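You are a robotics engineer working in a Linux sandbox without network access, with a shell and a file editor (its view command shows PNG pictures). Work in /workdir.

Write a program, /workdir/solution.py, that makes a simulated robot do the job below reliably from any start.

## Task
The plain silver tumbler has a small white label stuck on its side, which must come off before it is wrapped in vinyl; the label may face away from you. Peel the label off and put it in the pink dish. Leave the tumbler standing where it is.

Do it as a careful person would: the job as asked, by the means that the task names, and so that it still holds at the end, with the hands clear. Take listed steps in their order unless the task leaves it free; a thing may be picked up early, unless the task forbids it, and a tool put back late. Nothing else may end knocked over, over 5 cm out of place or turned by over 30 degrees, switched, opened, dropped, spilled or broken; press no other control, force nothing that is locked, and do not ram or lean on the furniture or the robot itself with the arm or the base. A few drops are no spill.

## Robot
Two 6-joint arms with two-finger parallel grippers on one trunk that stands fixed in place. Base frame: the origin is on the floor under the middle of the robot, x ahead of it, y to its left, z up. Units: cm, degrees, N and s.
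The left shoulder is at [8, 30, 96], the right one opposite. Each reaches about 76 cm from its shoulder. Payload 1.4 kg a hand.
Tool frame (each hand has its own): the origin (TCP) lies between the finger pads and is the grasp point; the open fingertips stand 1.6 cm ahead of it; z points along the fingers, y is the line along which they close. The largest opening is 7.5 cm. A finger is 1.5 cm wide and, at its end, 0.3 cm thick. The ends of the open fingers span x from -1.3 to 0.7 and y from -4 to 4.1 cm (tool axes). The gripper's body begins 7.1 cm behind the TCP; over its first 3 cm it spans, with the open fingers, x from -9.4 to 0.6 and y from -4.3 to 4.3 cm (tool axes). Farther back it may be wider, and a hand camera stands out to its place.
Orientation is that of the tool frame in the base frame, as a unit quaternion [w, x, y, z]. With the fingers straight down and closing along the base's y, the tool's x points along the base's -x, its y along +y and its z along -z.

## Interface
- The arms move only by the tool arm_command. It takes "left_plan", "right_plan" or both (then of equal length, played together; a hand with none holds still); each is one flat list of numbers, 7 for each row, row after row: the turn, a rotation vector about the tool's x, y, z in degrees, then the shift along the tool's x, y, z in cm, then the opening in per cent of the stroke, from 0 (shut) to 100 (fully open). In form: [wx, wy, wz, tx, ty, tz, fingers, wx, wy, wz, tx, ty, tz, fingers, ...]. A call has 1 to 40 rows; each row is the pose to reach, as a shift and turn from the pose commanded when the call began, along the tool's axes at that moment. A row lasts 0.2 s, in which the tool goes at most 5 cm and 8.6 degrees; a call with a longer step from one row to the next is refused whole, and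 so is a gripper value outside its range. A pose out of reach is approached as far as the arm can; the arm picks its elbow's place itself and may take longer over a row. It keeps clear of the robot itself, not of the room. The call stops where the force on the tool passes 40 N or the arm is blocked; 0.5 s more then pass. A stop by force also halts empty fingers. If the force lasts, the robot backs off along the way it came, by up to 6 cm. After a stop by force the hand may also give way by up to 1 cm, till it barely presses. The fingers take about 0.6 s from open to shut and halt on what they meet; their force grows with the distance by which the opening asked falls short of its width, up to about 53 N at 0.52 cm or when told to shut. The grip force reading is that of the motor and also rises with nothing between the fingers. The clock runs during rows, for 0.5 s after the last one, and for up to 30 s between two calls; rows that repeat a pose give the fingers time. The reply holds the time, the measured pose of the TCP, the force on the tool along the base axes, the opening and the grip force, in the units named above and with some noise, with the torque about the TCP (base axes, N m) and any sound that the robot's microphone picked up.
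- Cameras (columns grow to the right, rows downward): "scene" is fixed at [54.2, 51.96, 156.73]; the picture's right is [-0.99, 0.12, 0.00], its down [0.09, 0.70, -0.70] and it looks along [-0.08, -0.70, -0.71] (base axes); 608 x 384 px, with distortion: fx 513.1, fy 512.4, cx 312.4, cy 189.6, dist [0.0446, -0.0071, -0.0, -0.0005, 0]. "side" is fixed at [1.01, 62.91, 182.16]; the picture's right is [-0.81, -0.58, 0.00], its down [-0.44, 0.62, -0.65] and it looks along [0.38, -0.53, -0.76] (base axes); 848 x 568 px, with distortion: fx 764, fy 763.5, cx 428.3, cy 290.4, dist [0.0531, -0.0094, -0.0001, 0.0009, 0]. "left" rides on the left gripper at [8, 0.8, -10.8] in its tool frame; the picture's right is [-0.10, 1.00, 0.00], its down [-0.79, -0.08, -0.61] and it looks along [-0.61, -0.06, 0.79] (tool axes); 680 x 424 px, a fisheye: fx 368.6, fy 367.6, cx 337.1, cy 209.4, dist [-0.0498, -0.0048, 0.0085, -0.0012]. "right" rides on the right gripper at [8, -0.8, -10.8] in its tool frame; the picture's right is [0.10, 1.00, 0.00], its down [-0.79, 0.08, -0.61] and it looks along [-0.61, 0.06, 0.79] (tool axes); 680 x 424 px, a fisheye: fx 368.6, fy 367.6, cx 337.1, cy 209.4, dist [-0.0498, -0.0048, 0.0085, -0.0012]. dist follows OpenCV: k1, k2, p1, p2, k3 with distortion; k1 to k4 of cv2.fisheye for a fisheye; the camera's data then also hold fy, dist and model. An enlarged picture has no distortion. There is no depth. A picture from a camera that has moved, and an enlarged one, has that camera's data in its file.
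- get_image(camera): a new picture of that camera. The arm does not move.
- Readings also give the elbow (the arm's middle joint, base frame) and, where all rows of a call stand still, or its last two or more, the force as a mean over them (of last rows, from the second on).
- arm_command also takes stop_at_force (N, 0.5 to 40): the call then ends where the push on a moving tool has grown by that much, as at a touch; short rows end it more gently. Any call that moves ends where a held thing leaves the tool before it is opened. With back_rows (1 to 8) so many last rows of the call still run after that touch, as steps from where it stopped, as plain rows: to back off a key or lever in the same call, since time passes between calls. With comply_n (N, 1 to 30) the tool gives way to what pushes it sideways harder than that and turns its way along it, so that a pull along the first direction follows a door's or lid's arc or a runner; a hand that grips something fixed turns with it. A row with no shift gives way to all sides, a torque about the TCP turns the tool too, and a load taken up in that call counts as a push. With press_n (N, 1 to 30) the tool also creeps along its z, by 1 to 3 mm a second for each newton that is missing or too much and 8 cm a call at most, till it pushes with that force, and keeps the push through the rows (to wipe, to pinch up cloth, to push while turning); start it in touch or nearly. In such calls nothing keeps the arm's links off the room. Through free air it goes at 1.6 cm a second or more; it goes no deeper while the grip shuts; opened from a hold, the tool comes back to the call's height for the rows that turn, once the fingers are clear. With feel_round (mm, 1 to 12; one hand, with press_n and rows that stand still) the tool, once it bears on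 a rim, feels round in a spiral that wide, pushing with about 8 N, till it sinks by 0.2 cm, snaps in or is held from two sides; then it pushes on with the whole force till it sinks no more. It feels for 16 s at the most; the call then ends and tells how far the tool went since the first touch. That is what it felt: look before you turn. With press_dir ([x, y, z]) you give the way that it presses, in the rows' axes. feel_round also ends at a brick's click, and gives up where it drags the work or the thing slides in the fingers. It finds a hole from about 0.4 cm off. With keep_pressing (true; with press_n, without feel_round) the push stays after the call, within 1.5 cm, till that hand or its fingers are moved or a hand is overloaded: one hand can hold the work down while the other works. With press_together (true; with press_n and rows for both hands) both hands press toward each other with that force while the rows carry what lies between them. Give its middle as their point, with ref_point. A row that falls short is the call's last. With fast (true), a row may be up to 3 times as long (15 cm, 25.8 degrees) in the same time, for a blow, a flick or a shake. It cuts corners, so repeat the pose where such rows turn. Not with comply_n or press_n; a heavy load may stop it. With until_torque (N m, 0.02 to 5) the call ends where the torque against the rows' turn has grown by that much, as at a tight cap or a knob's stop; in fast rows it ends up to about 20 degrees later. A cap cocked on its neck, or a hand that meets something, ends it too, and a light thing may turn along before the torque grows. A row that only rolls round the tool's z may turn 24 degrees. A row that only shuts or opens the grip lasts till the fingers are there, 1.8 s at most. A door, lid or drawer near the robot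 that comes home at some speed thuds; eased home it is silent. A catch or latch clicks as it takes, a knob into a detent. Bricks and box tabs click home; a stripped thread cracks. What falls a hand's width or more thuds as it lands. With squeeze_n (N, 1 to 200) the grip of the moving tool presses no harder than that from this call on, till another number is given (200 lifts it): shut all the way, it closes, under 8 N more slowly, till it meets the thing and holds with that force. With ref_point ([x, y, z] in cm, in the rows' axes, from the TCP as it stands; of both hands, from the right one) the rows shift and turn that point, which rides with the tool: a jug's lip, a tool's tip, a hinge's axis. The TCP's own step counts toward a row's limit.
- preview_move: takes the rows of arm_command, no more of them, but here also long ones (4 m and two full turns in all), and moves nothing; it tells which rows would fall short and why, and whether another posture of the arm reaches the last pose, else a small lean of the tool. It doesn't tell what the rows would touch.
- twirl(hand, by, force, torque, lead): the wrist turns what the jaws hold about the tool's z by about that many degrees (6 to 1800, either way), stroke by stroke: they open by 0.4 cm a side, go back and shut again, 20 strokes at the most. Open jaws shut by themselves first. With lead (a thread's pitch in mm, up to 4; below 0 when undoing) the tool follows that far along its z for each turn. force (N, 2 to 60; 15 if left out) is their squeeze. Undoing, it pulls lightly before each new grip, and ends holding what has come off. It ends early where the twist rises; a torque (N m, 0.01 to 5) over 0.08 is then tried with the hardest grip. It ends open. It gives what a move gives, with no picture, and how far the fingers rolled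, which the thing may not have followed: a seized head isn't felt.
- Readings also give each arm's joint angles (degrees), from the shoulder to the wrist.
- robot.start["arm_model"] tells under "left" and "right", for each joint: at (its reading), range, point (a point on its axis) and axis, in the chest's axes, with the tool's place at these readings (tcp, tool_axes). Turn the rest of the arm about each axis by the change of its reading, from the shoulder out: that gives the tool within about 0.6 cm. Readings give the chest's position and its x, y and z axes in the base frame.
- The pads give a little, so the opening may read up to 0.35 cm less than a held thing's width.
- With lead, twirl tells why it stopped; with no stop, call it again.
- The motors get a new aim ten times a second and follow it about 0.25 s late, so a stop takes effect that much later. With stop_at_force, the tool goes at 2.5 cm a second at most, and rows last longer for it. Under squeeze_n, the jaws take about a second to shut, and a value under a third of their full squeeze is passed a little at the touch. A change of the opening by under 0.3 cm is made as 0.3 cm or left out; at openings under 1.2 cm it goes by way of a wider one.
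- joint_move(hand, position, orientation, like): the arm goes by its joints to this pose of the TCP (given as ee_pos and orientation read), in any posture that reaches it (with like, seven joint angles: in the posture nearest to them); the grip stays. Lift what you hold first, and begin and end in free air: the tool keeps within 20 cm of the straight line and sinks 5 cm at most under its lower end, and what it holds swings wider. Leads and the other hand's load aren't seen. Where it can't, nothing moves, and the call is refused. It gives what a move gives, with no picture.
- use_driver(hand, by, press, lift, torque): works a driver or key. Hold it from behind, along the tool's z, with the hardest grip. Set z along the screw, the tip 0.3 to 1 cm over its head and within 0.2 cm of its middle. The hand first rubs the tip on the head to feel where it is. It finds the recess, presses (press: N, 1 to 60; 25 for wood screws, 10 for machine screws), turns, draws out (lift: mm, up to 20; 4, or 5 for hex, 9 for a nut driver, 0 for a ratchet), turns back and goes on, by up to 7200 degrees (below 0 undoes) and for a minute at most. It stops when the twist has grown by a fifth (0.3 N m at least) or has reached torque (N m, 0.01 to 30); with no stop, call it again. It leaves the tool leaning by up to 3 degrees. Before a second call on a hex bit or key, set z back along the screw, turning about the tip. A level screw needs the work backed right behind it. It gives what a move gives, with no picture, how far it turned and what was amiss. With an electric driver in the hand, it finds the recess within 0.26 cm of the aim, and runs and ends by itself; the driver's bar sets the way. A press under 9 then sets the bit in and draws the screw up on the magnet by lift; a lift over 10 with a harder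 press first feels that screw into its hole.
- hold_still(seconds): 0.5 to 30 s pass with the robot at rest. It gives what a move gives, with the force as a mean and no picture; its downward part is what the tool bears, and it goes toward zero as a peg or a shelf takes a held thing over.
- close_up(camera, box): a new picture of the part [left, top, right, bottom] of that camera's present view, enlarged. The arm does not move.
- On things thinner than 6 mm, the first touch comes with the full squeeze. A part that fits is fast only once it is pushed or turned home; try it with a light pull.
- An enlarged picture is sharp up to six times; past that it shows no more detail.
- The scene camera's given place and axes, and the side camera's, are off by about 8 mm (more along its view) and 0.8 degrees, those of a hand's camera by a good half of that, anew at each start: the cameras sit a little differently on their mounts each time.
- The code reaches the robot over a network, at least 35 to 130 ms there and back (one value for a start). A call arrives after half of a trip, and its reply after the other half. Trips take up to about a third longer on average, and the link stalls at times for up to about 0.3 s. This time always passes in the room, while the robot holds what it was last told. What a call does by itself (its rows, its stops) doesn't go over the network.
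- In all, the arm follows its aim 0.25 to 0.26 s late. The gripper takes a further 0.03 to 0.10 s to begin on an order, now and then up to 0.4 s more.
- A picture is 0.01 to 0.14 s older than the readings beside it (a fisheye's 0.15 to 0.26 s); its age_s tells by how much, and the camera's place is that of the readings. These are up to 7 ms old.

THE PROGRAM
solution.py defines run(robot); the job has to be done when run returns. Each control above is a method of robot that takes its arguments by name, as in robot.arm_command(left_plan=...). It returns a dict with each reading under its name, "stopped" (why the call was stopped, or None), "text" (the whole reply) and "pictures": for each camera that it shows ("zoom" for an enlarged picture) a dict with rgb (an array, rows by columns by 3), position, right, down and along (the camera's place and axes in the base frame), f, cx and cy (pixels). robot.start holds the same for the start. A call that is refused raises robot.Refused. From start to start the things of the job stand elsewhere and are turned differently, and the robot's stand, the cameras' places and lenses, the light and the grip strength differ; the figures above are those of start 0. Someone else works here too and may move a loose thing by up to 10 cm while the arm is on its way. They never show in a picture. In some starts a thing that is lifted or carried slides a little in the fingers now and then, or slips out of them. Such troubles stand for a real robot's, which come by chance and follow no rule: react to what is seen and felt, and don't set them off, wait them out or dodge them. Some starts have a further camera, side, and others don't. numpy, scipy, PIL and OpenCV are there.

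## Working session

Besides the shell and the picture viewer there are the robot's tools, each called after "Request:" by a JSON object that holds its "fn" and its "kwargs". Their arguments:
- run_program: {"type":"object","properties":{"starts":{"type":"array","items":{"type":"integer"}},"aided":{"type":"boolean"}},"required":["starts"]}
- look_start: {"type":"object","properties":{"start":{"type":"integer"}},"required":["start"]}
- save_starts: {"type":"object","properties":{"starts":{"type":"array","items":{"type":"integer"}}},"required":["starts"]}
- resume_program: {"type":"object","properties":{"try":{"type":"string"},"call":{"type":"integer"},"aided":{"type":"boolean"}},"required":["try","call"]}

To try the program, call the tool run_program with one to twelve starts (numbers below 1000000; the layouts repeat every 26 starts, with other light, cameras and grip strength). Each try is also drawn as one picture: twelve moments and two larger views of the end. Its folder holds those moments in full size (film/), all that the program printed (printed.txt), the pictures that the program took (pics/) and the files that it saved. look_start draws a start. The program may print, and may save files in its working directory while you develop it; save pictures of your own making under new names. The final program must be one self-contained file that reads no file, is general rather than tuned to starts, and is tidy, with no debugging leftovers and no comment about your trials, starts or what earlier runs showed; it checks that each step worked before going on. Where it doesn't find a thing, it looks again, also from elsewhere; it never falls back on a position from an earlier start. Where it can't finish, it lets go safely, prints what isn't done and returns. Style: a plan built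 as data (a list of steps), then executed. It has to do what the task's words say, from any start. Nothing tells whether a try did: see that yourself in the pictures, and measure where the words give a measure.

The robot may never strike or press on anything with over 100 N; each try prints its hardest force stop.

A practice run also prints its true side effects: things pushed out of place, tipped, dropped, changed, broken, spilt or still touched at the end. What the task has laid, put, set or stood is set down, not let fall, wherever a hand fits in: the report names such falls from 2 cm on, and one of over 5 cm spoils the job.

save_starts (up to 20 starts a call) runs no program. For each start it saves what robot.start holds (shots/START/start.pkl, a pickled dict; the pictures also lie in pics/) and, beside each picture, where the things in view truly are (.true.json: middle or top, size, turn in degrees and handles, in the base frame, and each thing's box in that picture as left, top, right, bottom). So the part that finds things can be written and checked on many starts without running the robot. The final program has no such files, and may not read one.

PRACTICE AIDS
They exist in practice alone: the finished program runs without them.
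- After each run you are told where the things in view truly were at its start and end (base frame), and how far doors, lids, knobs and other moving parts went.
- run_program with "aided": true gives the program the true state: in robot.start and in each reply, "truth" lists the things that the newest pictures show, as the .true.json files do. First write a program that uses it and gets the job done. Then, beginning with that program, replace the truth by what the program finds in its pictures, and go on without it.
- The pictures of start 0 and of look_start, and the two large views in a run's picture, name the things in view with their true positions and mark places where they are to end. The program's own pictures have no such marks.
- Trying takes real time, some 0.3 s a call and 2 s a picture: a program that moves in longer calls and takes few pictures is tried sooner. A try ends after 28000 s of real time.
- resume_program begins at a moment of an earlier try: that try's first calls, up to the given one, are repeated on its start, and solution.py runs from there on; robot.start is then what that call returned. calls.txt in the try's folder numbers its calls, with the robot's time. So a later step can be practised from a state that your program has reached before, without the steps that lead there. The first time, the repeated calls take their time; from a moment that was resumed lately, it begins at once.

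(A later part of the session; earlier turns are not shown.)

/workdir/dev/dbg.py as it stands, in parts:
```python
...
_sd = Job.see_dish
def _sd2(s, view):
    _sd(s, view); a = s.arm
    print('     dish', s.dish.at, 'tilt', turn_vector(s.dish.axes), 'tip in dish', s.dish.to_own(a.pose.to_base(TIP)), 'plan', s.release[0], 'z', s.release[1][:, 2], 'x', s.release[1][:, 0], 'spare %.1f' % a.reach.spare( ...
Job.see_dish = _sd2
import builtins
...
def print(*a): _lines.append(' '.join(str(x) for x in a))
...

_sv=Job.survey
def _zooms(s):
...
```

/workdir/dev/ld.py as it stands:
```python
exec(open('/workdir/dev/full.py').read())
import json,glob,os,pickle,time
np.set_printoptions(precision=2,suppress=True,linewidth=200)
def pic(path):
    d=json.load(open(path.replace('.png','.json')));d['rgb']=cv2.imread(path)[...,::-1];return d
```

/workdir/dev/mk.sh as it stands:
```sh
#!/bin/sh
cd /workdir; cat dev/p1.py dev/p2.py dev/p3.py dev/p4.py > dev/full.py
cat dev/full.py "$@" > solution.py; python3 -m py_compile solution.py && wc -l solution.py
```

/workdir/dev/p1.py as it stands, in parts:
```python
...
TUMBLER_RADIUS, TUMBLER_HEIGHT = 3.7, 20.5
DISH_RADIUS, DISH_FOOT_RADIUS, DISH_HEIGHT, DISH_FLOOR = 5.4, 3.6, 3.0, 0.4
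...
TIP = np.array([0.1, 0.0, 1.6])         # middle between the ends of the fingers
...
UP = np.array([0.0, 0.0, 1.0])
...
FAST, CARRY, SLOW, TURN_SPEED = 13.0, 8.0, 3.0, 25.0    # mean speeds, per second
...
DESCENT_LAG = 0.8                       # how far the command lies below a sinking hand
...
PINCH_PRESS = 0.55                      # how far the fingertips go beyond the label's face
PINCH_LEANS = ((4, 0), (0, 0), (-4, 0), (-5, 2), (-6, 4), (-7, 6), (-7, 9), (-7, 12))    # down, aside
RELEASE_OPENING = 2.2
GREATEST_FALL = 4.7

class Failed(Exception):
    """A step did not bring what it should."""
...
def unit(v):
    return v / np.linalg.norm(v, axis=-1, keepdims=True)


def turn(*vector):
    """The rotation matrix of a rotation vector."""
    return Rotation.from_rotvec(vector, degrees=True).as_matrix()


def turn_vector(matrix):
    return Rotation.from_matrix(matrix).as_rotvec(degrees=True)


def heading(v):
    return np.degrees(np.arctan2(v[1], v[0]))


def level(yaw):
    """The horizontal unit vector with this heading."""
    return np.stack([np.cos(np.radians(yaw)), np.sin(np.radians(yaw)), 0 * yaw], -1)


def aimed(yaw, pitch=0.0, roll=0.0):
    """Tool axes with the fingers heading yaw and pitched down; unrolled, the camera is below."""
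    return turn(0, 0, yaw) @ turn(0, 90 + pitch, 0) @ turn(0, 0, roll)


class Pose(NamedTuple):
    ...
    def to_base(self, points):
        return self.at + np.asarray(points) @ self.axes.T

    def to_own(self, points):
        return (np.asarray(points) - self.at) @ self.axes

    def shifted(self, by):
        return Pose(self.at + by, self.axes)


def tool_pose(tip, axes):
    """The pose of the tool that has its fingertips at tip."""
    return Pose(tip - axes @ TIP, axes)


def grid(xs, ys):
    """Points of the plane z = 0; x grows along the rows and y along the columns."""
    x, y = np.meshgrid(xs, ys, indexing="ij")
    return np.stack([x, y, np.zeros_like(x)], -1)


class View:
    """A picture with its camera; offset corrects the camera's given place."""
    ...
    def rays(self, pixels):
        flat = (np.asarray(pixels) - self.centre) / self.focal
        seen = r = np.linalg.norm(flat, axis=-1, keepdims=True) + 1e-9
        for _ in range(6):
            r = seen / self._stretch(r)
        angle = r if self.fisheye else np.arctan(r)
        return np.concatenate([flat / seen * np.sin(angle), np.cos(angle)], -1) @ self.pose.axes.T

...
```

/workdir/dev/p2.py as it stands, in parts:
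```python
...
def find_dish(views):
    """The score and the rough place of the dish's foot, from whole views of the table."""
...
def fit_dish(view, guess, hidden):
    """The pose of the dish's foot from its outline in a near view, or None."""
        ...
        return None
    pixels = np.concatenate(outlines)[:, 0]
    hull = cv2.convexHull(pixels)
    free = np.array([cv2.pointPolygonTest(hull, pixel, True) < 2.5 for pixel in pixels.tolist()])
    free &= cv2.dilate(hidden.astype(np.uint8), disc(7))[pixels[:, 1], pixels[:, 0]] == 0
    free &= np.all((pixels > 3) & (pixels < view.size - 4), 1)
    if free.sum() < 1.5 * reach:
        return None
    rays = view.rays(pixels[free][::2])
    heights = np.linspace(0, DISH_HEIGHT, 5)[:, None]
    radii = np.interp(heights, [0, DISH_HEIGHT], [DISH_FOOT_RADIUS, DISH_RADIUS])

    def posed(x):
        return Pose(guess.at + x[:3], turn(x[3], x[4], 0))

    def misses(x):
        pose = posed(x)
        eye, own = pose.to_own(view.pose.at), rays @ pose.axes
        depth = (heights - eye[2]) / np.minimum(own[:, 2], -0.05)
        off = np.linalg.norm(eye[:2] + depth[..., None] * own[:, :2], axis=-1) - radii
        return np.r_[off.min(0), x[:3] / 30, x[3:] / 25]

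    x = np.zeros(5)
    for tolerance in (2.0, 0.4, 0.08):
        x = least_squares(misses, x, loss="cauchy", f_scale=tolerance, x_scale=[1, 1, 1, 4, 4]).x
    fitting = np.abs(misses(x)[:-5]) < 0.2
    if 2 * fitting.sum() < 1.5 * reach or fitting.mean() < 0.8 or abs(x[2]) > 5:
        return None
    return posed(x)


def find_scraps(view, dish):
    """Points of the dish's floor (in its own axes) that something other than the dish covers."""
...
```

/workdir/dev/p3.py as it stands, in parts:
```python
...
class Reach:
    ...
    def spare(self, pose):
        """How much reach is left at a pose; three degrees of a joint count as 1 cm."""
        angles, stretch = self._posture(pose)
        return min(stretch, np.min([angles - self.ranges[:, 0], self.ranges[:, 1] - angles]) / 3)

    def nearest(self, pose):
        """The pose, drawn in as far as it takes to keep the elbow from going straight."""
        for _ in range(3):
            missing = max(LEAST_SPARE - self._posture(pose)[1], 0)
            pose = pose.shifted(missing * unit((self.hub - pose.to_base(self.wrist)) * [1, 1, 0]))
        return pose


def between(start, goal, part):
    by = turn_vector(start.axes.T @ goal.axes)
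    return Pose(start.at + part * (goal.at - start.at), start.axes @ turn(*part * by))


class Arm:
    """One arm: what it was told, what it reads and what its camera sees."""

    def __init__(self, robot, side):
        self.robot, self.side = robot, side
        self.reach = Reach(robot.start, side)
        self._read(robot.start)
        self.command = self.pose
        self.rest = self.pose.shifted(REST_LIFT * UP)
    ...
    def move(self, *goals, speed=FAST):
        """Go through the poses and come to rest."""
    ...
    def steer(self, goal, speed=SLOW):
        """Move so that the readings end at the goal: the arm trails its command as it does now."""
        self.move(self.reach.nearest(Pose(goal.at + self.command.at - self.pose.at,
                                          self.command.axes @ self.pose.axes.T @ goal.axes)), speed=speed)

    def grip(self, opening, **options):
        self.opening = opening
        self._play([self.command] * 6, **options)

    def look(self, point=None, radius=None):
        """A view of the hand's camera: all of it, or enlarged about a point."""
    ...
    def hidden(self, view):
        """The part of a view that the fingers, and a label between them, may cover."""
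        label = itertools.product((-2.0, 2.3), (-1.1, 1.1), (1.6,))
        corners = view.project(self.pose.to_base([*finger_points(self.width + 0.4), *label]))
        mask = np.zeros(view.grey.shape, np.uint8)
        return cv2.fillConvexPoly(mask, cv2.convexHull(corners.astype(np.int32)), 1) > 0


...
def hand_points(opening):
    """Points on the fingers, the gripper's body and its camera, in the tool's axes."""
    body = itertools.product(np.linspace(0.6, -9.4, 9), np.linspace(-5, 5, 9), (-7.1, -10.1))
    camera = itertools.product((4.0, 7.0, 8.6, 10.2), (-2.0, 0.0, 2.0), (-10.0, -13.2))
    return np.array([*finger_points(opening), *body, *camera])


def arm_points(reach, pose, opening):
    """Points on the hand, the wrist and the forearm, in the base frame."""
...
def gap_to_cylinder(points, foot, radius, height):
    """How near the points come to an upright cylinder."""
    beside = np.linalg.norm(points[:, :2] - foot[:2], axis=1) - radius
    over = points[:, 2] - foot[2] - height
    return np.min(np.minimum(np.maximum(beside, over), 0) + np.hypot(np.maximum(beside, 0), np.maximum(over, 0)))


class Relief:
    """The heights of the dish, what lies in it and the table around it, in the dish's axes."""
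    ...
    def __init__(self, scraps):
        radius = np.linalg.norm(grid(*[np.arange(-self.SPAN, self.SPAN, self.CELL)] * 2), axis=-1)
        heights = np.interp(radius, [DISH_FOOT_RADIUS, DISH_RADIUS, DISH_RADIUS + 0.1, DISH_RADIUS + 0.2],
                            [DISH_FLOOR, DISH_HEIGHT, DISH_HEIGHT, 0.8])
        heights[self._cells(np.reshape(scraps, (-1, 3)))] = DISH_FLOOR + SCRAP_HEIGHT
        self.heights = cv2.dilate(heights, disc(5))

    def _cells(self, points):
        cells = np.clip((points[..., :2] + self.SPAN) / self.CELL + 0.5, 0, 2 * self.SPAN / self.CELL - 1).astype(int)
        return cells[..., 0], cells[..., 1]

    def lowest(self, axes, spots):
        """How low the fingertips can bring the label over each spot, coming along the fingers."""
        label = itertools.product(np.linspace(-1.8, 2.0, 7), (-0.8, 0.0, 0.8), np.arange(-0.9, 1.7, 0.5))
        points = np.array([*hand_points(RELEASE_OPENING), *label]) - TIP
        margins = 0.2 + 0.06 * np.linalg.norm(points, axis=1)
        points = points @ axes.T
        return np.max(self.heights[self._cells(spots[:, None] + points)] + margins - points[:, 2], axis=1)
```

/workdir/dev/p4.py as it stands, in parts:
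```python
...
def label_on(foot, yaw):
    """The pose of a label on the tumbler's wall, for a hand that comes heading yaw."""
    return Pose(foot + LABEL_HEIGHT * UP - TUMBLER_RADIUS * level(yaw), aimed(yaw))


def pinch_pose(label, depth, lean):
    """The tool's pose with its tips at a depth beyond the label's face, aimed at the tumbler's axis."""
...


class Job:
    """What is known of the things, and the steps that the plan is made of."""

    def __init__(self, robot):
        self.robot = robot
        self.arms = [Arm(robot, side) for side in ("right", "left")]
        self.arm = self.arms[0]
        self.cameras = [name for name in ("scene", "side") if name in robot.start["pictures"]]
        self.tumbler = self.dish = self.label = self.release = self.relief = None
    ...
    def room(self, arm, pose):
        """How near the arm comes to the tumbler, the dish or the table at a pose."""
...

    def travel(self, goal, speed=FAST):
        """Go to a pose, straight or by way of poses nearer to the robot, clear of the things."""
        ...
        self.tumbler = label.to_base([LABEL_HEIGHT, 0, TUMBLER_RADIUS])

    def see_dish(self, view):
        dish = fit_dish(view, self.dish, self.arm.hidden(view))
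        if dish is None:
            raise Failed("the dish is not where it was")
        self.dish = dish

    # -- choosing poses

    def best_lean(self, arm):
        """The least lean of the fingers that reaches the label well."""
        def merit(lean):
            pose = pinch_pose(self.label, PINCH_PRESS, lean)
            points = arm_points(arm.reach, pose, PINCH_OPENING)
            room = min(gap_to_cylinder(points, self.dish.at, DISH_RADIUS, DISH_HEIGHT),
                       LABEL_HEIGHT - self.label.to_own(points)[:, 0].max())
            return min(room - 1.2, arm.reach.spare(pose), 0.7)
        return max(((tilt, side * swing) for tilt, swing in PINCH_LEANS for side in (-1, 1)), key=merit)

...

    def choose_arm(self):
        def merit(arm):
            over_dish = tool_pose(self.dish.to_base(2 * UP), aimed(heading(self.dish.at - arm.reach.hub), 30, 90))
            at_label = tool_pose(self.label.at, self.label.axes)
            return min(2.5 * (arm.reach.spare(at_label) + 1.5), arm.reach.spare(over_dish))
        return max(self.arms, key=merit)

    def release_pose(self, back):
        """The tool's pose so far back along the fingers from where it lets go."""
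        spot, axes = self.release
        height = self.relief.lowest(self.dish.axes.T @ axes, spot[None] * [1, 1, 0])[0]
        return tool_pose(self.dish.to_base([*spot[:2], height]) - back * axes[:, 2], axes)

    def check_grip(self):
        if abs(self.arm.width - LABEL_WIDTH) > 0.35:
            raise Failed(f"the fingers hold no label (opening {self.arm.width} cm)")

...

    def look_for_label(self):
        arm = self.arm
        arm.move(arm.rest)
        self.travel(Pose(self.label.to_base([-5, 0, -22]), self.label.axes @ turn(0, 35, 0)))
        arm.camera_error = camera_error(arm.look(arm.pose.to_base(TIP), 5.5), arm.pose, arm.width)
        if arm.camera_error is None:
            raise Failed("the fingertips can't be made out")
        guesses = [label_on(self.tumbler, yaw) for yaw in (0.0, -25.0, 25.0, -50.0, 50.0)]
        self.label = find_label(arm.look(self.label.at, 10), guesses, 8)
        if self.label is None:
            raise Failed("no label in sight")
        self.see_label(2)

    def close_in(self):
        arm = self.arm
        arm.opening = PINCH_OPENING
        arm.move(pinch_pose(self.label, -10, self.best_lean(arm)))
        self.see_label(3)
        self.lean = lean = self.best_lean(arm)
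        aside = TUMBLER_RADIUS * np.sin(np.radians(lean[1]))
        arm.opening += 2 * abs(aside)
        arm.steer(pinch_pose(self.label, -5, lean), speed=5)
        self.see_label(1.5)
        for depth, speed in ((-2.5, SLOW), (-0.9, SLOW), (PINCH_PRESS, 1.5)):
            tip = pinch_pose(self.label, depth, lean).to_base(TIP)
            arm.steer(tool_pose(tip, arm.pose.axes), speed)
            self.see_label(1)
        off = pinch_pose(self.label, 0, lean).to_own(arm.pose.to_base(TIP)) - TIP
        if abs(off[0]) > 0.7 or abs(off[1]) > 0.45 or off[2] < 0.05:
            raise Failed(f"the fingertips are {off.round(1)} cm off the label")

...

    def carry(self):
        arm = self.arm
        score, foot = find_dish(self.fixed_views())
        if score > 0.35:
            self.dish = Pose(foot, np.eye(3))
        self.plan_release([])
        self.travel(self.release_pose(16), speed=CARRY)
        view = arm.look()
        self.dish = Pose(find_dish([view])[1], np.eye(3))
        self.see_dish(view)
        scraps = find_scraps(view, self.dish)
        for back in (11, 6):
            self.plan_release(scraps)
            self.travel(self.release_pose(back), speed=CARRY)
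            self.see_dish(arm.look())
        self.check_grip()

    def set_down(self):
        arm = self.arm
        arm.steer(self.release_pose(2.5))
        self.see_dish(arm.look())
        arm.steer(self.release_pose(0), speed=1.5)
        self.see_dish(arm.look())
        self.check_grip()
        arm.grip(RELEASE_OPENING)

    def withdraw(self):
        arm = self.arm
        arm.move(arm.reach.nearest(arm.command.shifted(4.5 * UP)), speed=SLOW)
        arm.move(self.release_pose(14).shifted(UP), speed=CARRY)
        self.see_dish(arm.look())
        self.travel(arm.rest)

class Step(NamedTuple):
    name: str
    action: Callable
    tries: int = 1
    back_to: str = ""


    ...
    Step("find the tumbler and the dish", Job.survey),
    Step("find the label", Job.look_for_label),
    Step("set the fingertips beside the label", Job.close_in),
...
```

```bash
cd /workdir && python3 - <<'E'
p=open('dev/p2.py').read()
old=p[p.index('    rays = view.rays(pixels[free][::2])'):p.index('    x = np.zeros(5)')]
new='''    ahead = unit(middle - view.pose.at)
    aside = unit(np.cross(ahead, UP + 0.01))
    eye = Pose(view.pose.at, np.column_stack([aside, np.cross(ahead, aside), ahead]))
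    ring = level(np.arange(0, 360, 5.0))
    shape = np.concatenate([DISH_FOOT_RADIUS * ring, DISH_RADIUS * ring + DISH_HEIGHT * UP])

    def flat(points):
        own = eye.to_own(points)
        return own[:, :2] / own[:, 2:] * np.linalg.norm(middle - eye.at)

    seen = flat(eye.at + view.rays(pixels[free][::2]))

    def posed(x):
        return Pose(guess.at + x[:3], turn(x[3], x[4], 0) @ guess.axes)

    def misses(x):
        corners = flat(posed(x).to_base(shape))
        corners = corners[cv2.convexHull(corners.astype(np.float32), returnPoints=False)[:, 0]]
        normals = unit((np.roll(corners, -1, 0) - corners) @ [[0, -1], [1, 0]])
        return np.r_[np.max(seen @ normals.T - np.sum(corners * normals, 1), 1), x[:3] / 30, x[3:] / 15]

'''
p=p.replace(old,new)
open('dev/p2.py','w').write(p)

p=open('dev/p3.py').read()
old=p[p.index('def between('):p.index('class Arm:')]
new='''def between(start, goal, part):
    """A pose on the way from one to the other; fingers that are level in both stay so."""
    swing = Rotation.align_vectors(goal.axes[:, 2], start.axes[:, 2])[0].as_rotvec(degrees=True)
    roll = turn_vector((turn(*swing) @ start.axes).T @ goal.axes)
    return Pose(start.at + part * (goal.at - start.at), turn(*part * swing) @ start.axes @ turn(*part * roll))


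'''
p=p.replace(old,new)
old=p[p.index('    def lowest('):]
new='''    def lowest(self, axes, spots):
        """How low the fingertips can bring the label over each spot."""
        label = itertools.product(np.linspace(-1.6, 2.0, 7), (-0.8, 0.0, 0.8), (TIP[2],))
        wrist = itertools.product((-4.4,), (-4.0, 4.0), (-17.0, -24.0))
        points = np.array([*hand_points(RELEASE_OPENING), *label, *wrist]) - TIP
        margins = 0.15 + 0.05 * np.linalg.norm(points, axis=1)
        points = points @ axes.T
        return np.max(self.heights[self._cells(spots[:, None] + points)] + margins - points[:, 2], axis=1)
'''
p=p.replace(old,new).replace("np.linspace(-5, 5, 9)","np.linspace(-4.5, 4.5, 9)").replace("DISH_HEIGHT, 0.8])","DISH_HEIGHT, 0.6])")
open('dev/p3.py','w').write(p)

p=open('dev/p1.py').read()
p=p.replace("RELEASE_OPENING = 2.2","CARRY_PITCH, ENTRY_PITCH = -3.0, 7.0    # of the fingers, until the label is low over the dish\nJOINT_PLAY = 1.7                        # how far a command turns upward before the hand follows\nRELEASE_OPENING = 2.2")
p=p.replace("GREATEST_FALL = 4.7","LOW_ENOUGH, HIGHEST_RELEASE = 2.4, 5.4  # of the fingertips above the dish's foot")
p=p.replace("PINCH_LEANS = ((4, 0), (0, 0), (-4, 0), (-5, 2), (-6, 4), (-7, 6), (-7, 9), (-7, 12))    # down, aside","PINCH_TILTS, PINCH_SWINGS = (4, 0, -4, -8), sorted(range(-12, 13), key=abs)    # these gain reach")
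open('dev/p1.py','w').write(p)

p=open('dev/p4.py').read()
old=p[p.index('    def best_lean('):p.index('    def choose_arm(')]
new='''    def best_lean(self):
        """The least lean of the fingers that reaches the label."""
        def merit(lean):
            pose = pinch_pose(self.label, PINCH_PRESS, lean)
            return min(self.arm.reach.spare(pose.shifted(-DESCENT_LAG * UP)), 1.2 if lean[0] > -8 else 0.4)
        leans = [(tilt, 0) for tilt in PINCH_TILTS] + [(PINCH_TILTS[-1], swing) for swing in PINCH_SWINGS]
        return next((lean for lean in leans if merit(lean) >= (1.2 if lean[0] > -8 else 0.4)), max(leans, key=merit))

    def over_dish(self, release, pitch, up=0.0, back=0.0):
        """The lowest pose with this pitch over the spot of a release, or one so far above and behind it."""
        axes = aimed(release.yaw, pitch, release.roll)
        height = self.relief.lowest(axes, release.spot[None])[0] + up
        return tool_pose(self.dish.to_base(release.spot + height * UP - back * level(release.yaw)),
                         self.dish.axes @ axes)

    def plan_release(self):
        """Choose the spot and the hand's turn that let the label go nearest to the dish's floor."""
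        arm = self.arm
        spots = grid(*[np.linspace(-2.8, 2.8, 9)] * 2).reshape(-1, 3)
        spots = spots[np.linalg.norm(spots, axis=1) < 3.0]
        outward = heading(self.dish.at - arm.reach.hub)
        options = []
        for swing, roll in itertools.product(np.arange(-60, 61, 15.0), (-90, -75, 75, 90)):
            yaw = outward + swing
            middle = Release(np.zeros(3), yaw, 0, roll)
            if not all(self.allows(pose) for pose in (self.over_dish(middle, CARRY_PITCH, 5, 5),
                                                      self.over_dish(middle, ENTRY_PITCH, 0, 1))):
                continue
            entries = self.relief.lowest(aimed(yaw, ENTRY_PITCH, roll), spots)
            change = np.linalg.norm(turn_vector(arm.command.axes.T @ aimed(yaw, 0, roll)))
            for pitch in range(15, 60, 4):
                heights = self.relief.lowest(aimed(yaw, pitch, roll), spots)
                costs = (np.maximum(heights, LOW_ENOUGH) + entries + 0.04 * np.sum(spots ** 2, 1)
                         + 0.005 * (abs(swing) + pitch + change))
                options += [(cost, Release(spot, yaw, pitch, roll))
                            for cost, spot, height in zip(costs, spots, heights) if height < HIGHEST_RELEASE]
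        for _, release in sorted(options, key=lambda option: option[0]):
            if self.allows(self.over_dish(release, release.pitch, -DESCENT_LAG)):
                self.release = release
                return
        raise Failed("the dish is out of reach")

    def allows(self, pose):
        """Whether the arm reaches a pose, clear of the tumbler."""
        reach = self.arm.reach
        return reach.spare(pose) > 0.6 and gap_to_cylinder(
            arm_points(reach, pose, RELEASE_OPENING), self.tumbler, TUMBLER_RADIUS, TUMBLER_HEIGHT) > 3

'''
p=p.replace(old,new)
old=p[p.index('    def release_pose('):p.index('    def check_grip(')]
p=p.replace(old,'''    def look_into_dish(self):
        """Bring the camera steeply over the dish and measure it."""
        arm = self.arm
        outward = heading(self.dish.at - arm.reach.hub)
        poses = [tool_pose(self.dish.at + DISH_HEIGHT * UP - 14 * axes[:, 2], axes)
                 for axes in (aimed(outward + swing, pitch) for swing in (0, -25, 25) for pitch in (60, 50, 40, 30))]
        self.travel(max(poses, key=lambda pose: min(arm.reach.spare(pose), self.room(arm, pose) - 4, 1)))
        return self.see_dish(anywhere=True)

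''')
old=p[p.index('    def see_dish('):p.index('    # -- choosing')]
p=p.replace(old,'''    def see_dish(self, anywhere=False):
        """Measure the dish afresh, near where it was or anywhere in the hand's view."""
        view = self.arm.look()
        guess = Pose(find_dish([view])[1], self.dish.axes) if anywhere else self.dish
        dish = fit_dish(view, guess, self.arm.hidden(view))
        if dish is None or not anywhere and np.linalg.norm(dish.at - guess.at) > 2.5:
            raise Failed("the dish is not where it was")
        self.dish = dish
        return view

''')
p=p.replace("self.best_lean(arm)","self.best_lean()")
p=p.replace('''    def look_for_label(self):
        arm = self.arm
        arm.move(arm.rest)
''','''    def inspect_dish(self):
        self.arm.move(self.arm.rest)
        self.relief = Relief(find_scraps(self.look_into_dish(), self.dish))
        self.plan_release()

    def look_for_label(self):
        arm = self.arm
''')
old=p[p.index('    def carry('):p.index('class Step(')]
new='''    def carry(self):
        for _ in range(3):
            before = self.dish.at
            self.plan_release()
            self.travel(self.over_dish(self.release, CARRY_PITCH, 6, 9), speed=CARRY)
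            self.see_dish(anywhere=True)
            if np.linalg.norm(self.dish.at - before) < 2.5:
                break
        self.check_grip()

    def set_down(self):
        arm, release = self.arm, self.release
        for pose in ((ENTRY_PITCH - 4, 2.5, 2), (ENTRY_PITCH, 0, 0)):
            arm.steer(self.over_dish(release, *pose))
            self.see_dish()
        arm.move(arm.command.shifted(JOINT_PLAY * UP))
        for pitch, up in (((ENTRY_PITCH + release.pitch) / 2, 0.5), (release.pitch, 0.4), (release.pitch, 0)):
            arm.steer(self.over_dish(release, pitch, up))
            self.see_dish()
        self.check_grip()
        arm.grip(RELEASE_OPENING)

    def withdraw(self):
        arm = self.arm
        arm.move(arm.reach.nearest(arm.command.shifted(5 * UP)), speed=SLOW)
        self.look_into_dish()
        arm.look(self.dish.to_base(2 * UP), 7)
        self.travel(arm.rest)


'''
p=p.replace(old,new)
p=p.replace('''class Job:''','''class Release(NamedTuple):
    """Where over the dish's floor, and with what turn of the hand, the label is let go."""
    spot: np.ndarray
    yaw: float
    pitch: float
    roll: float


class Job:''')
p=p.replace('''    Step("find the label",''','''    Step("look into the dish", Job.inspect_dish),
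    Step("find the label",''')
open('dev/p4.py','w').write(p)

p=open('dev/dbg.py').read()
old=p[p.index('def _sd2'):p.index('Job.see_dish = _sd2')]
p=p.replace(old,'''def _sd2(s, **kw):
    v = _sd(s, **kw); a = s.arm; r = s.release
    print('     dish', s.dish.at, 'tilt', turn_vector(s.dish.axes)[:2], 'tip', s.dish.to_own(a.pose.to_base(TIP)), 'pitch %.0f' % np.degrees(np.arcsin(-(s.dish.axes.T @ a.pose.axes)[2, 2])), 'low %.2f' % (s.relief.lowest(s.dish.axes.T @ a.pose.axes, s.dish.to_own(a.pose.to_base(TIP))[None] * [1, 1, 0])[0] if r else 0), 'plan', *((r.spot[:2], np.array(r[1:]).round()) if r else ()), 'spare %.1f' % a.reach.spare(a.command))
    return v
''')
p=p[:p.index('_sv=Job.survey')]
open('dev/dbg.py','w').write(p)
E
dev/mk.sh dev/dbg.py
cat > dev/lay.py <<'E'
LAY="0 67 10 51.8 -9;1 72 5 66.6 -22.8;2 72 5 77.4 -12.9;3 72 0 60.1 -23.7;4 72 10 77.2 -10;5 72 0 60.4 -5.5;6 77 10 64.3 2.1;7 72 10 59.9 -6.2;8 72 5 76.2 -17;9 72 5 73.5 -15.3;10 72 5 57.7 -5.9;11 77 0 58.7 -8.5;12 77 5 60.6 -19.1;13 77 5 69.3 -18.9;14 77 5 79.7 -12.1;15 72 10 65.1 -7.5;16 72 5 64.9 -8.4;17 67 5 56.1 -10.8;18 72 5 71.8 -10.5;19 72 10 54.2 .8;20 67 5 69.2 -12.1;21 72 5 64.6 -19.3;22 72 0 62.8 -14;23 77 5 71.3 -24;24 67 10 63 -2.2;25 67 5 50.4 -13"
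LAY=[[float(x) for x in l.split()[1:]] for l in LAY.split(';')]
E
cat > dev/t10.py <<'E'
exec(open('/workdir/dev/ld.py').read());exec(open('dev/lay.py').read())
class R: pass
rng=np.random.default_rng(0)
for i in range(26):
    r=R();r.start=pickle.load(open(f'shots/{i}/start.pkl','rb'));L=LAY[i]
    j=Job(r);j.tumbler=np.r_[L[:2],80.];j.dish=Pose(np.r_[L[2:],80.],np.eye(3));j.label=label_on(j.tumbler,0.)
    j.arm=a=j.choose_arm()
    c=grid(*[np.arange(-.8,.9,.2)]*2).reshape(-1,3);c=c[np.linalg.norm(c,axis=1)<1.0];w=level(rng.uniform(0,360))
    j.relief=Relief(np.concatenate([c+1.5*w,c-1.1*w]));lean=j.best_lean();a.command=pinch_pose(j.label,-9,lean)
    t0=time.time();j.plan_release();dt=time.time()-t0;r=j.release
    h=lambda p:j.dish.to_own(j.over_dish(r,p).to_base(TIP))[2]
    ways=[];a.move=lambda *g,speed=0:ways.append(len(g));a.opening=1.6
    try: j.travel(j.over_dish(r,CARRY_PITCH,6,9))
    except Failed as e: ways.append(e)
    print(i,a.side,lean,r.spot[:2],'swing %.0f pitch %d roll %d'%(r.yaw-heading(j.dish.at-a.reach.hub),r.pitch,r.roll),'entry %.1f rel %.1f'%(h(ENTRY_PITCH),h(r.pitch)),'spare',np.array([a.reach.spare(j.over_dish(r,*x)) for x in((CARRY_PITCH,6,9),(3,2.5,2),(ENTRY_PITCH,),(r.pitch,))]),ways,'%.1fs'%dt)
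E
python3 dev/t10.py
cat > /tmp/a.py <<'E'
exec(open('/workdir/dev/ld.py').read())
class R: pass
r=R();r.start=pickle.load(open('shots/0/start.pkl','rb'));a=Arm(r,'right');rel=View(r.start['pictures']['right']).pose
rel=Pose(a.pose.to_own(rel.at),a.pose.axes.T@rel.axes)
for run,g in(('010_start0',[52.5,-8,80]),('015_start2',[78,-13,80])):
  for f in sorted(glob.glob(f'runs/{run}/pics/*_right.png'))[1:]:
    v=View(pic(f));ax=v.pose.axes@rel.axes.T;a.pose=Pose(v.pose.at-ax@rel.at,ax);a.width=1.6
    t=time.time();d=fit_dish(v,Pose(np.array(g),np.eye(3)),a.hidden(v));print(f[-13:],d and (d.at,turn_vector(d.axes)),time.time()-t)
E
python3 /tmp/a.py
```

```text
928 solution.py
0 right (4, 0) [-1.4  0.7] swing -45 pitch 59 roll -75 entry 5.6 rel 2.3 spare [-1.82  5.79  6.97  7.2 ] [Failed('no clear way for the arm')] 0.1s
1 right (4, 0) [-1.4 -1.4] swing 0 pitch 59 roll -75 entry 5.6 rel 2.4 spare [-0.91  4.08  6.15  5.4 ] [1] 0.4s
2 right (4, 0) [-1.4 -0.7] swing 15 pitch 39 roll -75 entry 5.6 rel 3.4 spare [5.85 9.4  7.12 1.3 ] [1] 0.8s
3 right (4, 0) [-0.7 -1.4] swing 30 pitch 59 roll 75 entry 5.7 rel 2.3 spare [0.6  5.85 8.29 6.32] [1] 0.1s
4 right (-4, 0) [-2.1  0. ] swing 0 pitch 39 roll 75 entry 5.5 rel 3.6 spare [6.08 8.78 6.42 0.54] [3] 0.9s
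5 right (4, 0) [-1.4 -0.7] swing 0 pitch 59 roll 75 entry 5.6 rel 2.2 spare [-1.6   3.37  5.42  6.64] [Failed('no clear way for the arm')] 0.4s
6 left (4, 0) [-1.4  0.7] swing 0 pitch 55 roll 75 entry 5.6 rel 2.4 spare [1.17 6.26 8.43 3.43] [1] 0.4s
7 left (4, 0) [-1.4  0.7] swing 0 pitch 59 roll 75 entry 5.6 rel 2.3 spare [1.35 6.45 8.63 1.48] [1] 0.3s
8 right (4, 0) [-1.4 -0.7] swing 15 pitch 47 roll -75 entry 5.6 rel 3.1 spare [ 4.71 10.16  9.11  0.57] [1] 0.5s
9 right (4, 0) [-1.4 -0.7] swing 0 pitch 51 roll 75 entry 5.7 rel 2.6 spare [ 3.67  9.03 10.7   0.56] [1] 0.3s
10 right (4, 0) [-1.4 -1.4] swing -15 pitch 59 roll -75 entry 5.6 rel 2.4 spare [-1.5   3.29  5.39  7.76] [Failed('no clear way for the arm')] 0.2s
11 right (4, 0) [-1.4 -1.4] swing -15 pitch 59 roll -75 entry 5.6 rel 2.4 spare [-1.56  3.26  5.33  7.86] [Failed('no clear way for the arm')] 0.2s
12 right (-8, 0) [-1.4  0.7] swing -30 pitch 59 roll -75 entry 5.6 rel 2.3 spare [0.98 6.21 8.58 5.61] [1] 0.1s
13 right (-8, 0) [-1.4 -1.4] swing 0 pitch 59 roll -75 entry 5.7 rel 2.4 spare [0.88 5.91 8.14 2.27] [1] 0.4s
14 right (-8, 0) [-2.1 -0.7] swing 0 pitch 35 roll -90 entry 5.5 rel 3.9 spare [6.8  6.97 4.68 0.76] [1] 1.8s
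15 right (-4, 0) [-1.4 -0.7] swing 0 pitch 59 roll -75 entry 5.6 rel 2.3 spare [0.4  5.44 7.57 3.16] [3] 0.4s
16 right (4, 0) [-1.4 -0.7] swing 0 pitch 59 roll 75 entry 5.6 rel 2.3 spare [0.16 5.18 7.3  3.61] [1] 0.4s
17 right (4, 0) [-1.4 -1.4] swing 30 pitch 59 roll 75 entry 5.6 rel 2.5 spare [-0.44  4.73  7.16  8.09] [1] 0.1s
18 right (4, 0) [-0.7 -0.7] swing 15 pitch 51 roll -75 entry 5.9 rel 2.3 spare [ 3.51  8.85 11.21  1.27] [1] 0.4s
19 left (4, 0) [-1.4 -0.7] swing 45 pitch 59 roll 75 entry 5.6 rel 2.3 spare [3.2  6.81 7.84 1.37] [1] 0.2s
20 right (4, 0) [-2.1  0. ] swing 0 pitch 59 roll 75 entry 5.5 rel 2.5 spare [1.49 6.52 8.74 1.19] [1] 0.4s
21 right (4, 0) [-1.4 -1.4] swing 0 pitch 59 roll -75 entry 5.6 rel 2.4 spare [-1.76  3.18  5.26  6.86] [Failed('no clear way for the arm')] 0.4s
22 right (4, 0) [-2.1  0. ] swing 0 pitch 59 roll 75 entry 5.5 rel 2.5 spare [-2.29  2.58  4.64  7.73] [Failed('no clear way for the arm')] 0.3s
23 right (-8, 0) [-1.4  0.7] swing -15 pitch 59 roll 75 entry 5.6 rel 2.3 spare [1.6  6.65 8.84 1.52] [1] 0.4s
24 right (4, 0) [-1.4 -1.4] swing 0 pitch 59 roll -75 entry 5.6 rel 2.4 spare [0.31 5.25 7.46 3.3 ] [1] 0.4s
028_right.png (array([52.99, -8.71, 79.53]), array([-1.49, -2.09,  0.  ])) 0.02057671546936035
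031_right.png (array([53.01, -8.09, 79.83]), array([-0.93, -3.64,  0.  ])) 0.020781755447387695
033_right.png (array([52.82, -7.95, 79.75]), array([-0.63, -3.55,  0.  ])) 0.018444538116455078
036_right.png (array([53.02, -8.07, 79.67]), array([-0.17, -3.27,  0.  ])) 0.022175312042236328
041_right.png (array([52.63, -8.33, 79.91]), array([-0.92, -3.34,  0.  ])) 0.01913905143737793
031_right.png (array([ 79.3 , -13.05,  79.44]), array([0.22, 2.21, 0.  ])) 0.0179293155670166
033_right.png (array([ 79.23, -12.86,  79.63]), array([0.29, 1.94, 0.  ])) 0.0174710750579834
036_right.png (array([ 79.25, -12.36,  79.75]), array([0.49, 0.95, 0.  ])) 0.01777815818786621
038_right.png (array([ 79.13, -12.3 ,  79.94]), array([0.47, 0.59, 0.  ])) 0.025897979736328125Traceback (most recent call last):
  File "/workdir/dev/t10.py", line 10, in <module>
    t0=time.time();j.plan_release();dt=time.time()-t0;r=j.release
                   ~~~~~~~~~~~~~~^^
  File "<string>", line 744, in plan_release
Failed: the dish is out of reach
```

```bash
cd /workdir && cat dev/mk.sh && wc -l dev/*.py && cat dev/p1.py
```

```text
#!/bin/sh
cd /workdir; cat dev/p1.py dev/p2.py dev/p3.py dev/p4.py > dev/full.py
cat dev/full.py "$@" > solution.py; python3 -m py_compile solution.py && wc -l solution.py
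    87 dev/base.py
    40 dev/dbg.py
    11 dev/e1.py
    15 dev/e2.py
    33 dev/e3.py
   888 dev/full.py
     2 dev/lay.py
     5 dev/ld.py
     7 dev/lg.py
    10 dev/mont.py
   196 dev/p1.py
   248 dev/p2.py
   180 dev/p3.py
   264 dev/p4.py
    23 dev/reach.py
     6 dev/t1.py
    15 dev/t10.py
    11 dev/t2.py
    10 dev/t3.py
    29 dev/t4.py
    13 dev/t5.py
    15 dev/t6.py
    14 dev/t7.py
    20 dev/t8.py
    18 dev/t9.py
    16 dev/x1.py
  2176 total
"""Peel the label off the silver tumbler and lay it in the pink dish.

The label is flat and the wall is round, so its long edges stand a little proud.
One hand sets its fingertips on the wall on either side of it, pinches it lightly
by those edges, draws it off and sets it down in the dish. The fixed cameras give
rough places; everything near a thing is steered by the hand's own camera.

Units: cm, degrees, N.
"""
import itertools
from typing import Callable, NamedTuple

import cv2
import numpy as np
from scipy import ndimage
from scipy.optimize import least_squares
from scipy.spatial.transform import Rotation

# ------------------------------------------------------------------ the things

TABLE_Z = 80.0
TUMBLER_RADIUS, TUMBLER_HEIGHT = 3.7, 20.5
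DISH_RADIUS, DISH_FOOT_RADIUS, DISH_HEIGHT, DISH_FLOOR = 5.4, 3.6, 3.0, 0.4
SCRAP_HEIGHT = 1.4
LABEL_WIDTH, LABEL_LENGTH = 1.6, 3.0
LABEL_HEIGHT = 15.0                     # of its middle above the table; only a first guess

# The label's print in cells of 0.5 mm, as tenths of ink, by the first row of each line.
PRINT_CELLS_PER_CM = 20
PRINT_LINES = {9: """
.......12221........1221........
......58999961....16999971......
.....6999999981...799999981.....
....29993138994..4997226995.....
....5995...4995..7992..1998.....
....1221...4996.1998....7991....
...........7994.1997....6992....
..........6998..2997....6993....
........169992..2997....6993....
.......179982...2997....6993....
......189971....1997....6992....
.....189961......998....7991....
.....7996........7991..1998.....
....49982111111..4996115995.....
....79999999998...799999981.....
....89999999998...17999972......
....22222222222.....2442........
""", 37: """
........12321......111.1111.....
......279999951...5999999992....
.....3999879997...5999999992....
....19993..17994...11115997.....
....4997....3998......29981.....
....6995....19991....18993......
....7994.....9991....7994.......
....6994....19991...5996........
....5995....1999...49971........
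....29981...5996..29981.........
.....79973259992..8997444443....
.....1799999993..19999999997....
.......3688751...16777777775....
"""}

# -------------------------------------------------------- the hand (tool axes)

STROKE = 7.5
TIP = np.array([0.1, 0.0, 1.6])         # middle between the ends of the fingers
TIP_CORNER = np.array([0.5, 0.0, 1.6])  # the same for the corners that the camera sees
TIP_THICKNESS = 0.3
UP = np.array([0.0, 0.0, 1.0])

# ------------------------------------------------------------------ the motions

ROWS_PER_CALL, ROW_SECONDS = 40, 0.2
FAST, CARRY, SLOW, TURN_SPEED = 13.0, 8.0, 3.0, 25.0    # mean speeds, per second
LEAST_SPARE = 0.25                      # of reach; a straight arm does not follow its command
DESCENT_LAG = 0.8                       # how far the command lies below a sinking hand
REST_LIFT = 12.0                        # of a resting hand above where it starts
DETOURS = ((0, 0), (0, 4), (6, 0), (6, 6), (12, 4), (18, 8))    # toward the robot, up
PINCH_OPENING, PINCH_FORCE = 3.0, 3.0
PINCH_PRESS = 0.55                      # how far the fingertips go beyond the label's face
PINCH_TILTS, PINCH_SWINGS = (4, 0, -4, -8), sorted(range(-12, 13), key=abs)    # these gain reach
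CARRY_PITCH, ENTRY_PITCH = -3.0, 7.0    # of the fingers, until the label is low over the dish
JOINT_PLAY = 1.7                        # how far a command turns upward before the hand follows
RELEASE_OPENING = 2.2
LOW_ENOUGH, HIGHEST_RELEASE = 2.4, 5.4  # of the fingertips above the dish's foot


class Failed(Exception):
    """A step did not bring what it should."""


# -------------------------------------------------------------------- geometry

def unit(v):
    return v / np.linalg.norm(v, axis=-1, keepdims=True)


def turn(*vector):
    """The rotation matrix of a rotation vector."""
    return Rotation.from_rotvec(vector, degrees=True).as_matrix()


def turn_vector(matrix):
    return Rotation.from_matrix(matrix).as_rotvec(degrees=True)


def heading(v):
    return np.degrees(np.arctan2(v[1], v[0]))


def level(yaw):
    """The horizontal unit vector with this heading."""
    return np.stack([np.cos(np.radians(yaw)), np.sin(np.radians(yaw)), 0 * yaw], -1)


def aimed(yaw, pitch=0.0, roll=0.0):
    """Tool axes with the fingers heading yaw and pitched down; unrolled, the camera is below."""
    return turn(0, 0, yaw) @ turn(0, 90 + pitch, 0) @ turn(0, 0, roll)


class Pose(NamedTuple):
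    at: np.ndarray
    axes: np.ndarray

    def to_base(self, points):
        return self.at + np.asarray(points) @ self.axes.T

    def to_own(self, points):
        return (np.asarray(points) - self.at) @ self.axes

    def shifted(self, by):
        return Pose(self.at + by, self.axes)


def tool_pose(tip, axes):
    """The pose of the tool that has its fingertips at tip."""
    return Pose(tip - axes @ TIP, axes)


def grid(xs, ys):
    """Points of the plane z = 0; x grows along the rows and y along the columns."""
    x, y = np.meshgrid(xs, ys, indexing="ij")
    return np.stack([x, y, np.zeros_like(x)], -1)


class View:
    """A picture with its camera; offset corrects the camera's given place."""

    def __init__(self, picture, offset=0.0):
        self.rgb = np.asarray(picture["rgb"], np.float32)
        self.grey = self.rgb.mean(2)
        axes = np.column_stack([picture["right"], picture["down"], picture["along"]])
        self.pose = Pose(np.asarray(picture["position"]) + offset, axes)
        self.focal = np.array([picture["f"], picture.get("fy", picture["f"])])
        self.centre = np.array([picture["cx"], picture["cy"]])
        self.size = np.array(self.grey.shape[::-1])
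        self.fisheye = picture.get("model") == "fisheye"
        self.dist = list(picture.get("dist", [0, 0]))[:4 if self.fisheye else 2]

    def _stretch(self, r):
        return 1 + sum(k * r ** (2 * i + 2) for i, k in enumerate(self.dist))

    def project(self, points):
        own = self.pose.to_own(points)
        off = np.linalg.norm(own[..., :2], axis=-1, keepdims=True) + 1e-9
        angle = np.minimum(np.arctan2(off, own[..., 2:]), 1.35 if self.fisheye else 1.0)
        r = angle if self.fisheye else np.tan(angle)
        return self.centre + self.focal * own[..., :2] / off * r * self._stretch(r)

    def rays(self, pixels):
        flat = (np.asarray(pixels) - self.centre) / self.focal
        seen = r = np.linalg.norm(flat, axis=-1, keepdims=True) + 1e-9
        for _ in range(6):
            r = seen / self._stretch(r)
        angle = r if self.fisheye else np.arctan(r)
        return np.concatenate([flat / seen * np.sin(angle), np.cos(angle)], -1) @ self.pose.axes.T

    def shows(self, points, margin=0):
        pixels = self.project(points)
        return np.all((pixels >= margin) & (pixels <= self.size - 1 - margin), axis=-1)

    def sample(self, image, points):
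        """The values of an image of this view where the points lie."""
        pixels = self.project(points)
        return ndimage.map_coordinates(image, [pixels[..., 1], pixels[..., 0]], order=1, mode="nearest")

    def pixels_per_cm(self, point):
        return self.focal[0] / np.linalg.norm(point - self.pose.at)

    def box(self, point, radius):
        """The square of the picture that shows a ball."""
        half = min(radius * self.pixels_per_cm(point), self.size.min() / 2 - 1)
        u, v = np.clip(self.project(point), half, self.size - 1 - half)
        return [int(u - half), int(v - half), int(u + half), int(v + half)]
```

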